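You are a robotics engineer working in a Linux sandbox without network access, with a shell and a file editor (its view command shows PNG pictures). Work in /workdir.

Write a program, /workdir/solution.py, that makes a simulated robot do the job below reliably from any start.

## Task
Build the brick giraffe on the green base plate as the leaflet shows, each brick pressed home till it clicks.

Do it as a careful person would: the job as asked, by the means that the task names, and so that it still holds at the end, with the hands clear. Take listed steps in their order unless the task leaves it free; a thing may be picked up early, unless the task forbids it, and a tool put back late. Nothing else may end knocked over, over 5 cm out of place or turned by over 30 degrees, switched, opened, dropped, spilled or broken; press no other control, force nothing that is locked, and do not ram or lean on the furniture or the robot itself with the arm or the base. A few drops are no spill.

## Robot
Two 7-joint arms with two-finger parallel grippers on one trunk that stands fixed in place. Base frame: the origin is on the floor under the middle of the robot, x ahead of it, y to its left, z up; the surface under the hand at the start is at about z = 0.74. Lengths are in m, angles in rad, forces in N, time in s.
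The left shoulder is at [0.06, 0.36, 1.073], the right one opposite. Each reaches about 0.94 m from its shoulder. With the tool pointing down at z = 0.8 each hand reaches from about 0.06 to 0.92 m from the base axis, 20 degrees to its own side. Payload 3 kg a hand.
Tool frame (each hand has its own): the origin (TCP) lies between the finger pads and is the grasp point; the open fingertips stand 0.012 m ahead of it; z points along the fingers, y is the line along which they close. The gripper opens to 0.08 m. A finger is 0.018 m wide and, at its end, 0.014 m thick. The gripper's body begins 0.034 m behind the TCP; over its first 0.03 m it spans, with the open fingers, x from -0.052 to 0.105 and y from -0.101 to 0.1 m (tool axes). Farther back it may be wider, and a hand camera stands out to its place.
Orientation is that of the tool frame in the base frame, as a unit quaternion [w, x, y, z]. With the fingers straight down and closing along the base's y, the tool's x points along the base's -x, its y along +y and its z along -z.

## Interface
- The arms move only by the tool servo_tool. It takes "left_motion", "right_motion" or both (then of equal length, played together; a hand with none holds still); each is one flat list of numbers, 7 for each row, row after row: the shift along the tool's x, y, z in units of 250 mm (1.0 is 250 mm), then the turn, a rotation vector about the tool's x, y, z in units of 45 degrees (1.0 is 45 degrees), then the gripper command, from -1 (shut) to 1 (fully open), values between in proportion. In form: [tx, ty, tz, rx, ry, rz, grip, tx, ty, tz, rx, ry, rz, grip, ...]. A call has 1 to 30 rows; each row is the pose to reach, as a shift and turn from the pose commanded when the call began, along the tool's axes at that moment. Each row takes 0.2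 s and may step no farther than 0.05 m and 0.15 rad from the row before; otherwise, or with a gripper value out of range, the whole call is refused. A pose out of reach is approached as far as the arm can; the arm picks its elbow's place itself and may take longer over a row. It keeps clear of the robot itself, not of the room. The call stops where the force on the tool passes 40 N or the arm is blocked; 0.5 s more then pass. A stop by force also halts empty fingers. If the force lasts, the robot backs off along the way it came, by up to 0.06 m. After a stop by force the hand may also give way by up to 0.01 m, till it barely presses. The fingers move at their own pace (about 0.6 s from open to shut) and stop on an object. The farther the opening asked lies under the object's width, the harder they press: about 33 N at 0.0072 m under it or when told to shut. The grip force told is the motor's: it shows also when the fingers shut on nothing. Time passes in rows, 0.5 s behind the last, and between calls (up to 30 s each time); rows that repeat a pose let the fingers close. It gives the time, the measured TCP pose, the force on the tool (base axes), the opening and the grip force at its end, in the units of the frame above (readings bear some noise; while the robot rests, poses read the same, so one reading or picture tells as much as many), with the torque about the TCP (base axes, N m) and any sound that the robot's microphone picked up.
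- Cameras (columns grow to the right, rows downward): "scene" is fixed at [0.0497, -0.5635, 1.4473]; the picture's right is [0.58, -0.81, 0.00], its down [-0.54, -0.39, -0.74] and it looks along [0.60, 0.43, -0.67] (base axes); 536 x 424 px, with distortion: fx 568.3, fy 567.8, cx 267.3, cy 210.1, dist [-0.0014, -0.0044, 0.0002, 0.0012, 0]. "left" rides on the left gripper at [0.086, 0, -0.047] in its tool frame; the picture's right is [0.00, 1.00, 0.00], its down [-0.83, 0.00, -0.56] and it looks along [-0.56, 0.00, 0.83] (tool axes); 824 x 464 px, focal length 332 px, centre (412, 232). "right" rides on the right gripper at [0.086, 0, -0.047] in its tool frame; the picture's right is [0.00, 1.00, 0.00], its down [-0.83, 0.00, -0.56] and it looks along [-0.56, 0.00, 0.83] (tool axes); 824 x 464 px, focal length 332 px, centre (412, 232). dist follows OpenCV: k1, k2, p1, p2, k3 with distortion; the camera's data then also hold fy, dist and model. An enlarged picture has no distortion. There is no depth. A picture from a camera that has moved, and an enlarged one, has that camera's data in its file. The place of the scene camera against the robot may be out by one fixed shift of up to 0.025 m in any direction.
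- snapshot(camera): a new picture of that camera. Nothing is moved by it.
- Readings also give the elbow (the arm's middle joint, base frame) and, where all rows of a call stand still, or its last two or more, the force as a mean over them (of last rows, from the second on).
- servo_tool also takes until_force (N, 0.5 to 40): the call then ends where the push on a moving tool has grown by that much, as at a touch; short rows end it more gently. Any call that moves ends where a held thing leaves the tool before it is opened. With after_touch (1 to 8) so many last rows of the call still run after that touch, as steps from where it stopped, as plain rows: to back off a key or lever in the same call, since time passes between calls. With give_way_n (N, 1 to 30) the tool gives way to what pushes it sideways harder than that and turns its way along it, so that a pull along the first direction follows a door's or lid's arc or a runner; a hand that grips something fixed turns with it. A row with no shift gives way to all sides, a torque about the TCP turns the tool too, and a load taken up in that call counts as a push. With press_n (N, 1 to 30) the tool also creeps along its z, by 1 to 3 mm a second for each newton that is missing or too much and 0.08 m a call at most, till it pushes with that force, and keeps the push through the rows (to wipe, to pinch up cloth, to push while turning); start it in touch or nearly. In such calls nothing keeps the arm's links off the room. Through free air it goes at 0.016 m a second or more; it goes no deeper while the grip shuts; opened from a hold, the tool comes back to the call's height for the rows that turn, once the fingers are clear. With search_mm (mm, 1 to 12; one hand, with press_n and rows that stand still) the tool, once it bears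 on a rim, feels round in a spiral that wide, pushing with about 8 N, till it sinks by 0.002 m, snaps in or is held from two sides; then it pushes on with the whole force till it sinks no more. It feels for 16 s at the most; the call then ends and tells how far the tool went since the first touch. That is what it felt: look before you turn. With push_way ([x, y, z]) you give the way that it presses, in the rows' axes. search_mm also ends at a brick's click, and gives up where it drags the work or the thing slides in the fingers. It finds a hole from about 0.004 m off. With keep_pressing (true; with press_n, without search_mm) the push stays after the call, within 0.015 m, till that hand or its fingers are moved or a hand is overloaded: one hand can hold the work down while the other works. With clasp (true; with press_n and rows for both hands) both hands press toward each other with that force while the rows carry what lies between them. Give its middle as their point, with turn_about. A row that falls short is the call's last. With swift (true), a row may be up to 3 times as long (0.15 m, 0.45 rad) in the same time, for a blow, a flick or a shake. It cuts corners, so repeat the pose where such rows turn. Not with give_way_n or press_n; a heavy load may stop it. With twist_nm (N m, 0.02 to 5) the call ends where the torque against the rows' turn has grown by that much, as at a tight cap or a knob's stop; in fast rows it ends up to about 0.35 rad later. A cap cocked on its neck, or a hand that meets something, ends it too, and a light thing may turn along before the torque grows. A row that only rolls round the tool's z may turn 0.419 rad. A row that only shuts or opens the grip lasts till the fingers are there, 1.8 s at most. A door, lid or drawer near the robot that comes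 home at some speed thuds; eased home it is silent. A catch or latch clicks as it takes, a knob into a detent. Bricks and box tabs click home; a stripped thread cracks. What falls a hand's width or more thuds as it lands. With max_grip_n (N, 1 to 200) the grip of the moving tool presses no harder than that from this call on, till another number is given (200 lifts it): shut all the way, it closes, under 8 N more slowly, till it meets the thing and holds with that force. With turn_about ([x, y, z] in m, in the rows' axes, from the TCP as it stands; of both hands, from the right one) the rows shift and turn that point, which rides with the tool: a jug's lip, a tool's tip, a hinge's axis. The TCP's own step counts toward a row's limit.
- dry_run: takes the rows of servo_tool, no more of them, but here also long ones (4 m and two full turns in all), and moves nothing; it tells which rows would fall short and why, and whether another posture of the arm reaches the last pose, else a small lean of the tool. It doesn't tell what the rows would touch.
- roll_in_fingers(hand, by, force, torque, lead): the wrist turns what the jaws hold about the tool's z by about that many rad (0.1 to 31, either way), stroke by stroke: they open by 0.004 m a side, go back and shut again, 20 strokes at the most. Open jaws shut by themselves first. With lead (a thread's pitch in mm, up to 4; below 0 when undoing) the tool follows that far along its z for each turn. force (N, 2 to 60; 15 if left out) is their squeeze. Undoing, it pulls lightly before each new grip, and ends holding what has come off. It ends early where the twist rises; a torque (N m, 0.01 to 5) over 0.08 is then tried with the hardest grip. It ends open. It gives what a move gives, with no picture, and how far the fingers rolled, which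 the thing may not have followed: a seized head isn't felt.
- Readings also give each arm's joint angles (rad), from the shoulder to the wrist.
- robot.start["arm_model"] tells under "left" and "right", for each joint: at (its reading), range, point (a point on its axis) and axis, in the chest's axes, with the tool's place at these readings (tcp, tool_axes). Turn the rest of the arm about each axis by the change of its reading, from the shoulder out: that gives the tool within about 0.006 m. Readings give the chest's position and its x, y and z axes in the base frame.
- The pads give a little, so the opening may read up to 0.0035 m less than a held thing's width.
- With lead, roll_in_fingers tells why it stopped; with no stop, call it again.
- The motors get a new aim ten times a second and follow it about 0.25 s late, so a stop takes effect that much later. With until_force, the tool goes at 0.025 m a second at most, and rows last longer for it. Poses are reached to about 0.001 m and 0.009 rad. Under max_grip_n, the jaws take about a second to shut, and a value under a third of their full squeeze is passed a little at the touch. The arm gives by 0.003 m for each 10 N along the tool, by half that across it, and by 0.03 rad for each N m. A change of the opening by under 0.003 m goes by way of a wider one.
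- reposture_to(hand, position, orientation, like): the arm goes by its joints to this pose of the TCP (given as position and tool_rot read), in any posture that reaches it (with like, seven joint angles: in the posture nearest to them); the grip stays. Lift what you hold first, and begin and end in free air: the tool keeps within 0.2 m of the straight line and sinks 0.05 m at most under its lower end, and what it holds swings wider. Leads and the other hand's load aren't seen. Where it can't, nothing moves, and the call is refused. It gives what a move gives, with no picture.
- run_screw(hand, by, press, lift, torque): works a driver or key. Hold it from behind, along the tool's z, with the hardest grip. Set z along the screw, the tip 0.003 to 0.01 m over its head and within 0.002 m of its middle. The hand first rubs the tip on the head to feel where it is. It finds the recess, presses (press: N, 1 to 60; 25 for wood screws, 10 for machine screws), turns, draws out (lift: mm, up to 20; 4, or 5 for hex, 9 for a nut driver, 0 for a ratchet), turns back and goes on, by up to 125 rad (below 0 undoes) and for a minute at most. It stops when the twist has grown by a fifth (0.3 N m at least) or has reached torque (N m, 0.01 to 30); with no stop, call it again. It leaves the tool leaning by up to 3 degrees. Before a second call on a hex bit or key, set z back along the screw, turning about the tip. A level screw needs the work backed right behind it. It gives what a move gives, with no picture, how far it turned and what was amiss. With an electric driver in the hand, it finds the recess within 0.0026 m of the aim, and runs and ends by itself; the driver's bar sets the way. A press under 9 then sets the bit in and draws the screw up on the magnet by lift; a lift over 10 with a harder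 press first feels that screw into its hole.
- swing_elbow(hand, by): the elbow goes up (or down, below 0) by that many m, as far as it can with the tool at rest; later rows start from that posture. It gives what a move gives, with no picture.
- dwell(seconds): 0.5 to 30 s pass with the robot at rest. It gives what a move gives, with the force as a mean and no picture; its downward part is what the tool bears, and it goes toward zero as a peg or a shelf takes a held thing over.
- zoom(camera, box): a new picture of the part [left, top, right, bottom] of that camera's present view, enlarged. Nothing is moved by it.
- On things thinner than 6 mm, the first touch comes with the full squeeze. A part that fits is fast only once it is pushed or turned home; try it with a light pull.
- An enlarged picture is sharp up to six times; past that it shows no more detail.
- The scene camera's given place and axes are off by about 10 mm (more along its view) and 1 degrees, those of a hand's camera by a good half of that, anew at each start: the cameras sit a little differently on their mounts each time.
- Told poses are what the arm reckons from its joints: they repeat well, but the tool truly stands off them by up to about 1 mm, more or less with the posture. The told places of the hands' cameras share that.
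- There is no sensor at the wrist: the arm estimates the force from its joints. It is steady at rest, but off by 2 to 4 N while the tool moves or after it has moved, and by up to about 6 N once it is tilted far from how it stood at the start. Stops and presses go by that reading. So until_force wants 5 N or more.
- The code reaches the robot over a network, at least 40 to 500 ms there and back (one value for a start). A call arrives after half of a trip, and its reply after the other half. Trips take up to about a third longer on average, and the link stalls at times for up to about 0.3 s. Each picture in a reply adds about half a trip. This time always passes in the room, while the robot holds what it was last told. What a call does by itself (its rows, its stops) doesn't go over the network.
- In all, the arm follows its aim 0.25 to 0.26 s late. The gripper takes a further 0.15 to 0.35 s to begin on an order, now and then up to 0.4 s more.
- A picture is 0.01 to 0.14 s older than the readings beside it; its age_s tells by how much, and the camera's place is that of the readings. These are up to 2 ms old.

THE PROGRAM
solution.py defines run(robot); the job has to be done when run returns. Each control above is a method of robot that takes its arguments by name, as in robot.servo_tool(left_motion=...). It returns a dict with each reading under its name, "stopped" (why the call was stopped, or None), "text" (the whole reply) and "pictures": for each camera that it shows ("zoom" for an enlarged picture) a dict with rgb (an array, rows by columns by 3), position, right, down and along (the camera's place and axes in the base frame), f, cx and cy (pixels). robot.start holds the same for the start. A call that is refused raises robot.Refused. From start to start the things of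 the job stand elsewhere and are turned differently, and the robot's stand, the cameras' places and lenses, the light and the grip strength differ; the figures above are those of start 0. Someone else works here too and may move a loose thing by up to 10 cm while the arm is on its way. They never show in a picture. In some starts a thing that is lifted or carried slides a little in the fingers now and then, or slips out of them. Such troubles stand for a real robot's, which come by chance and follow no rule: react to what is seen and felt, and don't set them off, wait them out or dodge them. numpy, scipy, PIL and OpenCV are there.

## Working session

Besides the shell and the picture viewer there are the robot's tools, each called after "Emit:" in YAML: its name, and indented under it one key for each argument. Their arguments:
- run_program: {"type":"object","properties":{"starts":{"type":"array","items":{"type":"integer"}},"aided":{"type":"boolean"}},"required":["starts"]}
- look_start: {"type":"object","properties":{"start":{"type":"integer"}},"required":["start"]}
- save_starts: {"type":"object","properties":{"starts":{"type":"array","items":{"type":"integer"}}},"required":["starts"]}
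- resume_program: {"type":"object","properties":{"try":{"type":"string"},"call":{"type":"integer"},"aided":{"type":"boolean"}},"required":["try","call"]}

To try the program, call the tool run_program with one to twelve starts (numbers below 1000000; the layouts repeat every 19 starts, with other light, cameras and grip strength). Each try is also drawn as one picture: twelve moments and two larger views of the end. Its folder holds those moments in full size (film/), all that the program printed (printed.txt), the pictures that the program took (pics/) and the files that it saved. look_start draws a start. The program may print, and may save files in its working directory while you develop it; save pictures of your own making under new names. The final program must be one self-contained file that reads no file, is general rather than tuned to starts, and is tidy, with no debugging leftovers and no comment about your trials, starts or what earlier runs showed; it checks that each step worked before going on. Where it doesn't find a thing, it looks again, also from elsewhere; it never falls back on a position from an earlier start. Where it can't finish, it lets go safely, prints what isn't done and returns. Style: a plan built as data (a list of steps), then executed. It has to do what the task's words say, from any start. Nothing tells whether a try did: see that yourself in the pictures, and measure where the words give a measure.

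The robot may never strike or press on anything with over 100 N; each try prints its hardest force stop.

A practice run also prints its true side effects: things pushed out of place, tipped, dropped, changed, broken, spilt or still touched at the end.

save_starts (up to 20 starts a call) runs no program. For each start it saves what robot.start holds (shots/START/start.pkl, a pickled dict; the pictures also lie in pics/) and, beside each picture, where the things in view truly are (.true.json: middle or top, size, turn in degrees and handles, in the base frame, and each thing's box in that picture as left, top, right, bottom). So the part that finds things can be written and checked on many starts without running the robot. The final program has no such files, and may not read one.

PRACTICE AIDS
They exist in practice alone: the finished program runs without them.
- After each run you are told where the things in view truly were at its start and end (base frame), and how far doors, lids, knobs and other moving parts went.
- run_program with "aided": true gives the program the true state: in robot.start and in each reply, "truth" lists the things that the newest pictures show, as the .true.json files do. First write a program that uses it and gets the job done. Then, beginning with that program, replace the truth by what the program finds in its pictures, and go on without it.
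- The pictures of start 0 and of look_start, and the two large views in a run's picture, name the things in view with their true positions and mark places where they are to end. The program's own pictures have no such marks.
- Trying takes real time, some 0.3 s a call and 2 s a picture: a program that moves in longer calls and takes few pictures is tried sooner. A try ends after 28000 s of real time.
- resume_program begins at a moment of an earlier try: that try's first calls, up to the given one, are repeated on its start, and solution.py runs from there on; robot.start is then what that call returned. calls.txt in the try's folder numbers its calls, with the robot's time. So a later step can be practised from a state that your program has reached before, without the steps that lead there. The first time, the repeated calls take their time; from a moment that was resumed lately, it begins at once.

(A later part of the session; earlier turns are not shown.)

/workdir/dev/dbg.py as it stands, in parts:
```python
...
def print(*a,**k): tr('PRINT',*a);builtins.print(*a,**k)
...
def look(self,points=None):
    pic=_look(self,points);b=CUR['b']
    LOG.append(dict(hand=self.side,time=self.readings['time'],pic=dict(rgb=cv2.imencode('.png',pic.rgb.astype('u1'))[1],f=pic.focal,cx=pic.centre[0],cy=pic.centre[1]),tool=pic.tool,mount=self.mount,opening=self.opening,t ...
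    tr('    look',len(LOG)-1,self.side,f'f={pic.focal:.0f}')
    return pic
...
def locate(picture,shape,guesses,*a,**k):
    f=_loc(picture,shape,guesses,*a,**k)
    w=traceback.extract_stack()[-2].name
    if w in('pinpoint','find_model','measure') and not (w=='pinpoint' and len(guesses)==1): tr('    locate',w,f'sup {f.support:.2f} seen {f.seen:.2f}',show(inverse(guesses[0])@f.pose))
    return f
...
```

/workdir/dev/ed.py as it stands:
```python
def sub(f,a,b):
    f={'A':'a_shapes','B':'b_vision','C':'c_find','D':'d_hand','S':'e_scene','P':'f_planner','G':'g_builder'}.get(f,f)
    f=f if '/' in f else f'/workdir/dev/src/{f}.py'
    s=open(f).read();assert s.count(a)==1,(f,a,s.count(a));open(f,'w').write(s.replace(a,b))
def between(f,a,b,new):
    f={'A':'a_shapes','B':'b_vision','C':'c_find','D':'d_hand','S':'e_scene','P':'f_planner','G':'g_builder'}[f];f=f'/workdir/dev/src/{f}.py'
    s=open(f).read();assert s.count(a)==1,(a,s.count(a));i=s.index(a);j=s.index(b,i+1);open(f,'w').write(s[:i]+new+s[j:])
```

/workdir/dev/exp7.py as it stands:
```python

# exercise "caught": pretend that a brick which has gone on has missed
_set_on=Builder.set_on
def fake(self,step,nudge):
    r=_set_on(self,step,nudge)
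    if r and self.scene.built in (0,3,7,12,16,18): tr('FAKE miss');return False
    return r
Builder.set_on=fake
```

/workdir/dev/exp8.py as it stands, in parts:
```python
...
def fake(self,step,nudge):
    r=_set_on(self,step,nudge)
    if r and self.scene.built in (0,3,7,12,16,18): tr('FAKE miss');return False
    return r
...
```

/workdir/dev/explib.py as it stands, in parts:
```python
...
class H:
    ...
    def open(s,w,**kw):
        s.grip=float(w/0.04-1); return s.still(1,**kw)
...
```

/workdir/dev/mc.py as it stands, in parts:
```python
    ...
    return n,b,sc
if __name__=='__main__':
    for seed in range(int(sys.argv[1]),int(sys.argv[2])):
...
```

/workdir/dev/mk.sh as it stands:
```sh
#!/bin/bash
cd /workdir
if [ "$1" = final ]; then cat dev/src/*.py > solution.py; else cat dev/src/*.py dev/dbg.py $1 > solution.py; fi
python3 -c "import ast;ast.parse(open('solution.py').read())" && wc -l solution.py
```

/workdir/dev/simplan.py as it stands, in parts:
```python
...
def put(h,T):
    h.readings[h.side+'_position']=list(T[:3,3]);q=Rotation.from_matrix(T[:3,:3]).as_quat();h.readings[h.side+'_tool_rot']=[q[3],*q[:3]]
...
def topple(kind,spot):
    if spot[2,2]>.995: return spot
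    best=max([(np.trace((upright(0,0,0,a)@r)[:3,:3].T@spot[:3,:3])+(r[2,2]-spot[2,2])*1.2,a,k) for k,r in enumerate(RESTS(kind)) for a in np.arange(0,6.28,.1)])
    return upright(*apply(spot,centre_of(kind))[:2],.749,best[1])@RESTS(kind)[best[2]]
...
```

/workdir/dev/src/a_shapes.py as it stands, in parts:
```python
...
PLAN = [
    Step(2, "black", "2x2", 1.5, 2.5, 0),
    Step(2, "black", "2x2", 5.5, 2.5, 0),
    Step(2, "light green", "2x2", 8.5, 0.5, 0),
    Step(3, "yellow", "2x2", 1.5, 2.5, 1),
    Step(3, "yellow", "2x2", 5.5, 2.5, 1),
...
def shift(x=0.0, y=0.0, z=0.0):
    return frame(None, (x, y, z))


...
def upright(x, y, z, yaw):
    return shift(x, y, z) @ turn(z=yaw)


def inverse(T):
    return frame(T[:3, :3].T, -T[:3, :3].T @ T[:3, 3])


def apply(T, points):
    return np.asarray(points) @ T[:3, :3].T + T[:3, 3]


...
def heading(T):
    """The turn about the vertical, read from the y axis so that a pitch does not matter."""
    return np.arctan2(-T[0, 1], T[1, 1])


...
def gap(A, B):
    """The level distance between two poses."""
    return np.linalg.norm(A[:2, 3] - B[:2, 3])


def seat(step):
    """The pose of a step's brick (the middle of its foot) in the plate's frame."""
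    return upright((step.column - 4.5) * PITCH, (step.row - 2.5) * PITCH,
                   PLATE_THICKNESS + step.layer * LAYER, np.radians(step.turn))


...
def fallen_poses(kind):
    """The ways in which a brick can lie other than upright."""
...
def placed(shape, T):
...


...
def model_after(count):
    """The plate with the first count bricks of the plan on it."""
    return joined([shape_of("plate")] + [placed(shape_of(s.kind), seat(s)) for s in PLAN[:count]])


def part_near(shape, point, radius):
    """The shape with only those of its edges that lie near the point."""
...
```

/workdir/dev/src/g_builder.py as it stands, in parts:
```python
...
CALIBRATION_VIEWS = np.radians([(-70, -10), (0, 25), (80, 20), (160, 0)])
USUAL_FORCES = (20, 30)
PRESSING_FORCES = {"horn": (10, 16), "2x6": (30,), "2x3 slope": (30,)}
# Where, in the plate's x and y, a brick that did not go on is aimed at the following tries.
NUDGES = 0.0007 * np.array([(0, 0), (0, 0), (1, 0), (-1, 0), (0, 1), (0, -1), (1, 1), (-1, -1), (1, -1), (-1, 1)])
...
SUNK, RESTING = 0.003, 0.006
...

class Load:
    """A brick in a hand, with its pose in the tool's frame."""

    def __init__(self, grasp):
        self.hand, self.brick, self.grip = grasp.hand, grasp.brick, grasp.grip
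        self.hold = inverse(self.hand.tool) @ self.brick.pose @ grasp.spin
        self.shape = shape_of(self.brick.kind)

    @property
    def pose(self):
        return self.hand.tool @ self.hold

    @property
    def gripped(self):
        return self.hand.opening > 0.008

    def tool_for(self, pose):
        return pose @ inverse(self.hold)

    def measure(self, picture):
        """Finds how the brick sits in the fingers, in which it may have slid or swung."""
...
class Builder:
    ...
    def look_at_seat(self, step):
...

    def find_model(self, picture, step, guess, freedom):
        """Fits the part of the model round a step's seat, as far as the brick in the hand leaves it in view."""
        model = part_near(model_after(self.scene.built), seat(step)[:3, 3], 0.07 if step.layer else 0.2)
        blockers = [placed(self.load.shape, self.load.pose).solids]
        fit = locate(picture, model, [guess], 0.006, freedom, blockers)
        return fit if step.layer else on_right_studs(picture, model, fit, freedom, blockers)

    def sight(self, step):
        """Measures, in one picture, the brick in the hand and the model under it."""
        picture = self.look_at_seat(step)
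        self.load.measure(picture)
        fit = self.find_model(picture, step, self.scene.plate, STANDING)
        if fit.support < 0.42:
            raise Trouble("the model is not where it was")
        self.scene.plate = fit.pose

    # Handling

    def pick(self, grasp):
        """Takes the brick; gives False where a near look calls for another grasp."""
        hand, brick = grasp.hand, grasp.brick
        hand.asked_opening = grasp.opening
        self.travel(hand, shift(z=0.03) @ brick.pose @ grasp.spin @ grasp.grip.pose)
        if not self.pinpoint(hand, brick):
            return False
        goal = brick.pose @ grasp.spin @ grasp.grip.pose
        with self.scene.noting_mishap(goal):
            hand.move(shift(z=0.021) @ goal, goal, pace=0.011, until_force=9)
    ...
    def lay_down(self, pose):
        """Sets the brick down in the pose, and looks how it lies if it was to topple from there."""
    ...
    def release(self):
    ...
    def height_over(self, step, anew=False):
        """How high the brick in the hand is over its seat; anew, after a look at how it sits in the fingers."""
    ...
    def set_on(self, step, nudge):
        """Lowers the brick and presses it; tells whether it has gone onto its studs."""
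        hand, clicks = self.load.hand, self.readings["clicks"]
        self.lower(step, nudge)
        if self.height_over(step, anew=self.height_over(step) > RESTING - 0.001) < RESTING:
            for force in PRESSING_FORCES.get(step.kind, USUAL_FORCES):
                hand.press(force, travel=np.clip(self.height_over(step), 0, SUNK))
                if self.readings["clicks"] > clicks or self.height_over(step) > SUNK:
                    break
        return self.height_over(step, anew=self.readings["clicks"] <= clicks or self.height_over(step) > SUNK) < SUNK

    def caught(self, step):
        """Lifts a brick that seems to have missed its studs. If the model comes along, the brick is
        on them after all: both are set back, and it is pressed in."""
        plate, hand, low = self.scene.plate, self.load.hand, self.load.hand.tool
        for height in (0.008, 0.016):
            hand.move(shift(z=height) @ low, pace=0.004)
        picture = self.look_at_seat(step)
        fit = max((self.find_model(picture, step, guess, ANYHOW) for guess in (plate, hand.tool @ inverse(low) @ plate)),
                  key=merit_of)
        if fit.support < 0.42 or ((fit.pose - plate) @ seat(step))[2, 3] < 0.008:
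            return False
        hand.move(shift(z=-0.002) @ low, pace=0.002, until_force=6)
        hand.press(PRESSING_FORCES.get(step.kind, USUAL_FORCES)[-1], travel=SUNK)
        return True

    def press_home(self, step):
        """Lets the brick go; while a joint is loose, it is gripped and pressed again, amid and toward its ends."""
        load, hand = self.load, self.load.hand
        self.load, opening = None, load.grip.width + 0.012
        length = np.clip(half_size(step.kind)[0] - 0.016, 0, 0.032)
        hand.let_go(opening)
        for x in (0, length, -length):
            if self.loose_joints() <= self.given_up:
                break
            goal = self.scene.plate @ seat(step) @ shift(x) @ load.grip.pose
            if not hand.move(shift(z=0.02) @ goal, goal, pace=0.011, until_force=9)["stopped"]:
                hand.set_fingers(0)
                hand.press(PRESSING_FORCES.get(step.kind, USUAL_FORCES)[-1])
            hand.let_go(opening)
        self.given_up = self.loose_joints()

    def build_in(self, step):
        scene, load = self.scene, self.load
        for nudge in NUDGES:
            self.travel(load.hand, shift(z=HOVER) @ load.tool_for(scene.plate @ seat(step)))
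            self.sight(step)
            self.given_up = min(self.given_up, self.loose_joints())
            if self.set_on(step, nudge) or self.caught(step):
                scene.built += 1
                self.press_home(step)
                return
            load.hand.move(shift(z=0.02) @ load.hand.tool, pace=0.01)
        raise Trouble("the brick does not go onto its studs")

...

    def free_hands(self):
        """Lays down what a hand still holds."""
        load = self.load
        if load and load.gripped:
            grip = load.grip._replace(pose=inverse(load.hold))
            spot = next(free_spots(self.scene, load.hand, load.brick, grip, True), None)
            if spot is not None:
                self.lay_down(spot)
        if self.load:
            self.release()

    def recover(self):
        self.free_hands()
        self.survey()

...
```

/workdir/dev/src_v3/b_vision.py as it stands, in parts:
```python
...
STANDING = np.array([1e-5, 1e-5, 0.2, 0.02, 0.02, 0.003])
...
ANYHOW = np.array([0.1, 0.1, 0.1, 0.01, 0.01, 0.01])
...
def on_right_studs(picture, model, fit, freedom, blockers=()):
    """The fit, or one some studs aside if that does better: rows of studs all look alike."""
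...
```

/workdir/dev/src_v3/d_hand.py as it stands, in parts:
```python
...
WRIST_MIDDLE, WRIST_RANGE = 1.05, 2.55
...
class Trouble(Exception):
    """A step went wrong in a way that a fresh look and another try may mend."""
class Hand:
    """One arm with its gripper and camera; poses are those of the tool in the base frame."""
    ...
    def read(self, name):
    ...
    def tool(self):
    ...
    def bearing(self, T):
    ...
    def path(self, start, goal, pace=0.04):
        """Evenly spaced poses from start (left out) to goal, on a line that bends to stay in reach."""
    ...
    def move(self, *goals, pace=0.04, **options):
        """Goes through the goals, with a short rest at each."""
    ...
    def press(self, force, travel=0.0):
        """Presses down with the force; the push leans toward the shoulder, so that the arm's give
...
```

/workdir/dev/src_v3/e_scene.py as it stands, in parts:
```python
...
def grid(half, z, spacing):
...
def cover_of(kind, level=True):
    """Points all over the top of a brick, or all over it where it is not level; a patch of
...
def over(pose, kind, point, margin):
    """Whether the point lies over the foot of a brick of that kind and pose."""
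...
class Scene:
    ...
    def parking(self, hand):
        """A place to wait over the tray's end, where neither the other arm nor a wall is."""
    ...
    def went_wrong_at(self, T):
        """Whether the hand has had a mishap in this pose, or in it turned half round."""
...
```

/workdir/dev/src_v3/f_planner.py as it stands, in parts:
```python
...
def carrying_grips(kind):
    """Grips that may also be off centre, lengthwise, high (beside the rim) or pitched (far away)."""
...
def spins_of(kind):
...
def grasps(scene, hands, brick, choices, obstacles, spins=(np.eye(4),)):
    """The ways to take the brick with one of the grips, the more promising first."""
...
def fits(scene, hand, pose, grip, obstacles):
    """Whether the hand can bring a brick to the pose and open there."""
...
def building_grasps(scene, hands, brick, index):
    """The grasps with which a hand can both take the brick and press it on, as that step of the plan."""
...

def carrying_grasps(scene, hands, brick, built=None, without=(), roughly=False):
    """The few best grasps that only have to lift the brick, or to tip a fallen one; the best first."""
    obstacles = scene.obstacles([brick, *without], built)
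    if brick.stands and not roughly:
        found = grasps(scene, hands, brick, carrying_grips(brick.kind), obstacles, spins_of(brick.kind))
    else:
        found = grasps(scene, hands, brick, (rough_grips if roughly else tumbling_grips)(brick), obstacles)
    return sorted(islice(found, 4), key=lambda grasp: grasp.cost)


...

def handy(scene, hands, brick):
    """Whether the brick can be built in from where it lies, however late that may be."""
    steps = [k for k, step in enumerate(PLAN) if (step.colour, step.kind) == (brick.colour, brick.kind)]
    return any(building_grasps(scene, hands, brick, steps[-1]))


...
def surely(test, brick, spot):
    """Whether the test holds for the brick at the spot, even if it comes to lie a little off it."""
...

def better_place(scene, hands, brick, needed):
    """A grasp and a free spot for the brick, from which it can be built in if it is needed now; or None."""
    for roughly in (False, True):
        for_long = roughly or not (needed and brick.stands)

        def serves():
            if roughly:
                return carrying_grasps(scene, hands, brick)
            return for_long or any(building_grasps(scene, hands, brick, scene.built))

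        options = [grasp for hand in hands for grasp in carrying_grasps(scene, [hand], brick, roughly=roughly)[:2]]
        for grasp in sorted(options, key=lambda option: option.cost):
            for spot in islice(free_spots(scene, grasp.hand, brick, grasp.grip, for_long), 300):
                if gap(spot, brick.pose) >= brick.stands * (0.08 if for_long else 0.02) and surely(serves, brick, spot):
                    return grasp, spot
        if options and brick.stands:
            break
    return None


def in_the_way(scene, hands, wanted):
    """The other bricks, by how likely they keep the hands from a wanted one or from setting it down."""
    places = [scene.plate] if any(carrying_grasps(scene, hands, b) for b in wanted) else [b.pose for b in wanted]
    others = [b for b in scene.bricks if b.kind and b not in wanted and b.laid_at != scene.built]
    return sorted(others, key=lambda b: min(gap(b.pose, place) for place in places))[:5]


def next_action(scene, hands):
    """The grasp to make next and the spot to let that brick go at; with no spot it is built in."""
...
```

```bash
cd /workdir && python3 - <<'E'
import sys;sys.path.insert(0,'dev')
from ed import *
between('G','    def find_model(self','    # Handling','''    def sight(self, step):
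        """Measures, in one picture, the brick in the hand and the model under it."""
        scene, load, picture = self.scene, self.load, self.look_at_seat(step)
        load.measure(picture)
        model = part_near(model_after(scene.built), seat(step)[:3, 3], 0.07 if step.layer else 0.2)
        fit = locate(picture, model, [scene.plate], 0.006, STANDING, load.blockers)
        if step.layer == 0:
            fit = on_right_studs(picture, model, fit, STANDING, load.blockers)
        if fit.support < 0.42:
            raise Trouble("the model is not where it was")
        scene.plate = fit.pose

    def stayed_behind(self, lift):
        """Whether the model is seen to stand where it stood, and not to have come along with the hand's lift."""
        plate, model, picture = self.scene.plate, model_after(self.scene.built), self.load.hand.look()
        stayed = locate(picture, model, [plate], 0.004, STANDING, self.load.blockers)
        lifted = locate(picture, model, [lift @ plate], 0.004, ANYHOW, self.load.blockers)
        return stayed.support > max(0.42, lifted.support - 0.06) and np.linalg.norm((stayed.pose - plate)[:3, 3]) < 0.005

''')
sub('G','''    def tool_for(self, pose):''','''    @property
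    def blockers(self):
        return [placed(self.shape, self.pose).solids]

    def tool_for(self, pose):''')
between('G','    def caught(self, step):','    def press_home','''    def caught(self, step):
        """Lifts a little a brick that seems to have missed its studs. If the model comes along, the
        brick is on them after all: both are set back, and it is pressed in."""
        hand, low = self.load.hand, self.load.hand.tool
        for _ in range(3):
            if hand.tool[2, 3] < low[2, 3] + 0.011:
                hand.move(shift(z=0.013) @ low, pace=0.004)
        if self.stayed_behind(hand.tool @ inverse(low)):
            return False
        hand.move(shift(z=-0.002) @ low, pace=0.002, until_force=6)
        hand.press(pressing_forces(step)[-1], travel=SUNK)
        return self.height_over(step, anew=True) < SUNK

''')
sub('G','''USUAL_FORCES = (20, 30)
PRESSING_FORCES = {"horn": (10, 16), "2x6": (30,), "2x3 slope": (30,)}
''','')
sub('G','''class Load:''','''def pressing_forces(step):
    """The forces, in rising order, with which a step's brick is pressed."""
    return {"horn": (10, 16), "2x6": (30,), "2x3 slope": (30,)}.get(step.kind, (20, 30))


class Load:''')
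sub('G','for force in PRESSING_FORCES.get(step.kind, USUAL_FORCES):','for force in pressing_forces(step):')
sub('G','hand.press(PRESSING_FORCES.get(step.kind, USUAL_FORCES)[-1])','hand.press(pressing_forces(step)[-1])')
sub('G','''            load.hand.move(shift(z=0.02) @ load.hand.tool, pace=0.01)''','''            load.hand.move(shift(z=0.025) @ load.hand.tool, pace=0.01)''')
between('G','    def free_hands(self):','    def recover','''    def free_hands(self):
        """Lays down what a hand still holds; after two vain tries, it is let go where it is."""
        for _ in range(2):
            if (load := self.load) and load.gripped:
                grip = load.grip._replace(pose=inverse(load.hold))
                for spot in islice(free_spots(self.scene, load.hand, load.brick, grip, True), 1):
                    with contextlib.suppress(Trouble):
                        self.lay_down(spot)
        if self.load:
            self.release()

''')
sub('dev/dbg.py',"('pinpoint','find_model','measure')","('pinpoint','sight','measure','stayed_behind')")

# planner
between('P','def carrying_grasps(','def handy(','''def carrying_grasps(scene, hands, brick, built=None, without=(), roughly=False, count=4):
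    """The few best grasps that only have to lift the brick, or to tip a fallen one; the best first."""
    obstacles = scene.obstacles([brick, *without], built)
    if brick.stands and not roughly:
        found = grasps(scene, hands, brick, carrying_grips(brick.kind), obstacles, spins_of(brick.kind))
    else:
        found = grasps(scene, hands, brick, (rough_grips if roughly else tumbling_grips)(brick), obstacles)
    return sorted(islice(found, count), key=lambda grasp: grasp.cost)


def free_spots(scene, hand, brick, grip, for_long):
    """Poses on the tray where the hand can let the brick go: near the plate or, if it is to lie
    there for long, on the hand's own side and clear of the giraffe to come."""
    level = grip.rest[2, 2] > 0.995
    obstacles = scene.obstacles([brick], len(PLAN) if for_long and level else None)
    nearest, spots = cKDTree(obstacles[:, :2]).query, apply(scene.tray, grid(scene.tray_half - 0.03, 0, 0.015))
    wish = scene.plate[:3, 3] + for_long * np.array([-0.05, 0.28 * hand.sign, 0])
    spots = spots[np.argsort(np.linalg.norm(spots - wish, axis=1))]
    for need in (0.015,) if level else (0.035, 0.018):
        for spot in spots[nearest(spots[:, :2])[0] > need + 0.007]:
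            for angle in (0, 0.7, -0.7, 1.4, -1.4, 2.1, -2.1):
                yaw = hand.bearing(shift(*spot)) - hand.sign * WRIST_MIDDLE + angle - heading(grip.rest @ grip.pose)
                pose = upright(*spot, yaw) @ grip.rest
                if (nearest(apply(pose, cover_of(brick.kind, level))[:, :2])[0].min() > need
                        and not scene.went_wrong_at(pose @ grip.pose) and fits(scene, hand, pose, grip, obstacles)):
                    yield pose


''')
between('P','def better_place(','def in_the_way(','''def righting(scene, hands, brick, spots):
    """A grasp and a free spot with which a fallen brick is tipped toward its foot, or None; spots
    remembers, for each way of letting go, the spot that was found."""
    for grasp in carrying_grasps(scene, hands, brick, count=24):
        way = grasp.hand, *np.round((grasp.grip.rest @ grasp.grip.pose)[2], 2)
        if way not in spots or spots[way] is not None:
            spots[way] = next(free_spots(scene, grasp.hand, brick, grasp.grip, True), None)
            if spots[way] is not None:
                return grasp, spots[way]
    return None


def better_place(scene, hands, brick, needed):
    """A grasp and a free spot for the brick, from which it can be built in if it is needed now; or None."""
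    spots, on_plate = {}, over(scene.plate, "plate", brick.centre, 0.02)
    if not brick.stands and (found := righting(scene, hands, brick, spots)):
        return found
    roughly = not (brick.stands and carrying_grasps(scene, hands, brick))
    for_long = roughly or not needed

    def serves():
        if not roughly:
            return for_long or any(building_grasps(scene, hands, brick, scene.built))
        return carrying_grasps(scene, hands, brick) if brick.stands or on_plate else righting(scene, hands, brick, spots)

    options = [grasp for hand in hands for grasp in carrying_grasps(scene, [hand], brick, roughly=roughly)[:2]]
    for grasp in sorted(options, key=lambda option: option.cost):
        for spot in islice(free_spots(scene, grasp.hand, brick, grasp.grip, for_long), 40 if roughly else 300):
            if gap(spot, brick.pose) >= brick.stands * (0.08 if for_long else 0.02) and surely(serves, brick, spot):
                return grasp, spot
    return None


''')
E
cat > dev/mc3.py <<'E'
import sys;sys.path.insert(0,'dev')
from mc import *
def fallen(seed):
    rng=np.random.default_rng(seed+999);n,b,sc=scene(seed)
    k=int(rng.choice([0,0,1,2,3,4,5,7,7,10,12,16,17,18,19,int(rng.integers(20))]));sc.built=k;sc.bricks=sc.bricks[k:]
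    br=sc.bricks.pop(0 if seed%3 else int(rng.integers(len(sc.bricks))))
    rests=fallen_poses(br.kind);ri=int(rng.integers(len(rests)))
    while True:
        p=sc.plate[:3,3]+np.r_[rng.normal(0,[.08,.2]),0];onp=over(sc.plate,'plate',p,-.008)
        T=upright(*p[:2],sc.level(p)+onp*.0108,rng.uniform(0,6.28))@rests[ri];c=apply(T,cover_of(br.kind,False))
        ob=sc.obstacles();ob=ob[ob[:,2]>sc.level(p)+onp*.0108+.001];q=apply(inverse(sc.tray),p)
        if cKDTree(ob[:,:2]).query(c[:,:2])[0].min()>.004 and p[0]<.84 and p[0]>.3 and -.42<q[1]<.52 and abs(q[0])<.19: break
    br.pose=T;sc.bricks.append(br);return n,b,sc,br,ri,onp
if __name__=='__main__':
  for seed in eval(sys.argv[1]):
    n,b,sc,br,ri,onp=fallen(seed);k=sc.built;out=[];t=time.time();rng=np.random.default_rng(seed)
    for h in b.hands: put(h,sc.parking(h))
    try:
        for _ in range(26):
            if br.stands: break
            g,spot=next_action(sc,b.hands)
            if spot is None: sc.built+=1;sc.bricks.remove(g.brick);out.append('B');continue
            T=g.brick.pose@g.spin@g.grip.pose;U=spot@g.grip.pose;d=lambda T:round(np.degrees(np.arccos(min(1,-T[2,2]))))
            out.append(f'{g.hand.side[0]}:{d(T)}>{d(U)} c{g.cost:.1f}' if g.brick is br else 'o')
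            g.brick.pose=shift(*rng.normal(0,.002,2))@topple(g.brick.kind,spot);g.brick.laid_at=sc.built
    except Trouble as e: out.append(str(e))
    print(seed,k,br.kind,'rest',ri,'plate' if onp else '','OK' if br.stands else 'FAIL',' '.join(out),round(time.time()-t,1),flush=True)
E
(timeout 550 python3 dev/mc3.py 'range(0,200,2)' > dev/o1.txt 2>&1 & timeout 550 python3 dev/mc3.py 'range(1,200,2)' > dev/o2.txt 2>&1; wait); cat dev/o1.txt dev/o2.txt | wc -l; cat dev/o1.txt dev/o2.txt | awk '/FAIL|Error/ || $NF>12 || NF>14' | cut -c1-220
```

```text
200
26 18 horn rest 1 plate FAIL B no black horn can be taken 4.5
34 18 horn rest 0  FAIL B no black horn can be taken 0.7
85 18 horn rest 1  FAIL B no black horn can be taken 2.0
157 18 horn rest 0  FAIL B no black horn can be taken 0.4
```

```bash
cd /workdir && cat dev/o1.txt dev/o2.txt | sort -n | head -60 | cut -c1-140; cat > dev/t33.py <<'E'
import sys;sys.path.insert(0,'dev')
from mc3 import *
for seed in (26,34,85,157):
    n,b,sc,br,ri,onp=fallen(seed)
    print(seed,n,'rel plate',apply(inverse(sc.plate),br.centre)*1e3,'world',br.centre*1e3,'plate',sc.plate[:2,3]*1e3,np.degrees(heading(sc.plate)).round(),'tray',apply(inverse(sc.tray),br.centre)*1e3,len(carrying_grasps(sc,b.hands,br)),len(carrying_grasps(sc,b.hands,br,roughly=True)))
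E
python3 dev/t33.py
```

```text
0 17 2x3 slope rest 0  OK r:26>28 c0.2 0.1
1 7 2x6 rest 2  OK l:0>28 c-0.0 0.2
2 10 2x2 slope rest 3  OK l:26>62 c1.5 0.2
3 5 2x3 rest 1  OK r:17>67 c1.4 r:9>36 c0.1 1.9
4 2 2x2 rest 1  OK r:34>42 c2.0 r:9>50 c0.1 1.3
5 0 2x2 rest 0 plate OK r:9>50 c0.2 1.1
6 0 horn rest 1 plate OK l:0>48 c0.0 l:9>62 c1.5 1.6
7 4 2x2 rest 0  OK l:9>50 c0.1 1.3
8 0 2x2 rest 1  OK l:26>50 c0.9 l:9>50 c0.1 1.8
9 1 2x2 slope rest 3  OK r:26>62 c1.6 0.7
10 0 2x2 rest 1  OK l:26>50 c0.6 l:9>50 c0.1 1.9
11 0 2x2 rest 1  OK r:17>59 c1.1 r:9>50 c0.1 1.2
12 3 2x2 rest 1  OK l:17>59 c1.1 l:9>50 c0.1 1.2
13 3 2x2 rest 0  OK r:9>50 c0.1 0.7
14 17 2x3 slope rest 1  OK l:26>28 c0.2 0.1
15 5 2x2 rest 1  OK l:26>50 c0.6 l:9>50 c0.1 2.0
16 4 2x2 rest 0  OK l:26>32 c0.8 0.7
17 2 2x2 rest 1  OK r:17>59 c1.1 r:9>50 c0.1 3.6
18 19 horn rest 0  OK l:6>6 c4.0 l:17>53 c0.8 0.3
19 10 2x2 slope rest 0  OK l:17>37 c0.1 1.0
20 2 2x2 rest 0  OK l:9>50 c0.1 0.3
21 10 horn rest 0  OK l:26>44 c0.6 0.1
22 4 2x2 rest 0  OK r:9>50 c0.3 1.0
23 0 2x2 rest 0  OK l:17>41 c0.2 0.3
24 4 2x2 rest 1  OK l:17>59 c1.2 l:9>50 c0.2 1.6
25 4 2x2 rest 1  OK r:17>59 c2.1 r:9>50 c0.1 1.9
26 18 horn rest 1 plate FAIL B no black horn can be taken 4.5
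27 1 2x2 slope rest 2  OK l:9>52 c0.1 1.2
28 0 2x2 rest 0  OK l:6>6 c4.8 l:9>50 c0.1 4.9
29 18 horn rest 1  OK l:0>48 c0.0 l:17>53 c0.8 0.3
30 18 horn rest 1  OK l:0>48 c0.0 l:17>53 c0.8 0.4
31 2 2x2 rest 1  OK r:26>50 c0.7 r:9>50 c0.2 0.5
32 16 2x3 rest 2  OK l:0>44 c-0.0 0.1
33 19 horn rest 1  OK l:26>22 c0.6 l:17>53 c0.8 0.6
34 18 horn rest 0  FAIL B no black horn can be taken 0.7
35 12 2x2 slope rest 3  OK r:23>23 c4.4 r:26>66 c2.0 r:9>52 c0.3 5.5
36 4 2x3 slope rest 1  OK l:26>28 c0.2 0.7
37 3 2x2 rest 0  OK l:9>50 c0.1 0.5
38 4 2x2 rest 1  OK r:26>50 c0.6 r:9>50 c0.1 1.3
39 4 2x2 slope rest 0  OK r:26>28 c0.2 0.7
40 18 horn rest 0  OK r:17>53 c0.8 0.1
41 18 horn rest 0  OK r:17>53 c1.1 0.1
42 19 horn rest 0  OK r:23>23 c4.2 r:17>53 c0.8 0.3
43 4 2x2 rest 0  OK r:9>50 c0.1 0.8
44 1 2x2 rest 0  OK r:9>50 c0.1 1.1
45 0 2x2 rest 1  OK r:26>50 c0.9 l:9>50 c0.1 1.9
46 18 horn rest 0 plate OK l:23>23 c5.0 l:26>44 c2.4 0.6
47 0 2x2 rest 0  OK l:9>50 c0.2 0.6
48 7 2x3 slope rest 1  OK r:17>37 c0.2 0.3
49 16 2x3 rest 2  OK l:9>36 c0.1 0.1
50 3 2x2 rest 1  OK r:9>68 c2.0 r:9>50 c0.2 2.0
51 7 horn rest 0  OK r:9>62 c1.6 1.0
52 17 2x3 slope rest 0  OK l:23>23 c4.2 l:9>46 c0.1 0.9
53 3 2x2 rest 0  OK l:9>50 c0.1 1.1
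54 18 horn rest 0  OK r:17>53 c0.8 0.1
55 0 2x2 rest 1  OK r:26>50 c0.8 l:9>50 c0.1 3.2
56 17 2x3 slope rest 1  OK l:26>28 c0.2 0.2
57 19 horn rest 0  OK r:17>53 c0.9 0.1
58 5 2x2 rest 0  OK l:9>50 c0.1 1.2
59 0 2x2 rest 0  OK l:9>50 c0.1 0.5
26 3 rel plate [-3.95 29.44 22.86] world [586.01 -36.52 771.77] plate [610.99 -52.6 ] 50.0 tray [-87.98  58.08  22.86] 0 0
34 10 rel plate [-29.24  73.47   7.9 ] world [ 494.83 -102.24  755.42] plate [ 415.75 -101.74] -112.0 tray [20.08 -6.5   7.9 ] 0 0
85 14 rel plate [ 34.02 -60.75  12.06] world [589.06 -39.58 760.57] plate [526.97 -71.1 ] 88.0 tray [-33.33  11.33  12.06] 0 0
157 0 rel plate [ 65.96 146.36   7.9 ] world [ 775.04 -193.36  756.39] plate [ 619.11 -155.22] -79.0 tray [134.07 -84.54   7.9 ] 0 0
```

```bash
cd /workdir && cat >> dev/dbg.py <<'E'
_call=Hand.call
def call(self,control,**a):
    if self.readings['time']>2200: raise RuntimeError('time guard')
    return _call(self,control,**a)
Hand.call=call
E
python3 - <<'E'
s=open('/workdir/dev/exp7.py').read().replace("(0,3,7,12,16,18)","(0,2,4,7,12,16,18,19)")
open('/workdir/dev/exp7.py','w').write(s)
E
cat dev/exp6.py dev/exp7.py > dev/exp8.py && dev/mk.sh dev/exp8.py && python3 dev/simplan.py runs/014_start*/log.pkl
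```

```text
1958 solution.py
0 R R R R Rh22 R R L L R (l 2x2 slope ) R L L L L L (r 2x3 p11) R (l 2x3 slope ) L L L 9.8
1 R R R R R R R L L R L L L L L (l 2x2 h26) L R R L L 10.6
3 R R R R R L L L L L L L L R (r 2x2 ) (r horn ) R (l 2x2 p11) L R (r 2x3 slope ) R R L 12.2
4 R L L L L L L L R R (l horn ) L L Lh22 R L R R R L L 5.7
6 R R R R R R L (r 2x3 slope ) R L L L L L L R L R R L (l horn p11) L 11.4
10 L R (r 2x2 p11) R (l 2x2 ) L L L R L R L L R L L (r 2x3 ) L R R (r 2x3 slope h16p21) R L L 7.7
13 R R R R R R R L L L (l 2x2 slope h17p32) L L (l 2x2 slope h16p11) L L (r 2x2 h26p11n) R L R R L L 11.5
2 R R R (r 2x2 slope ) R R Rh22 R L L L L R (r 2x2 slope ) L L R L (r 2x3 p11) R (r 2x3 slope h26) L L L 8.6
16 R R R R R R R L L L L (l horn ) L L L R L R (r 2x3 slope p11) R L L 7.2
18 R R R R R R R (l 2x6 h22n) R (l 2x2 ) R R L (l 2x2 ) R (l 2x2 slope ) R (l 2x2 ) R (l 2x2 ) R (l 2x2 ) R (l 2x3 ) R R (l horn ) R (l horn h26) R 18.4
```

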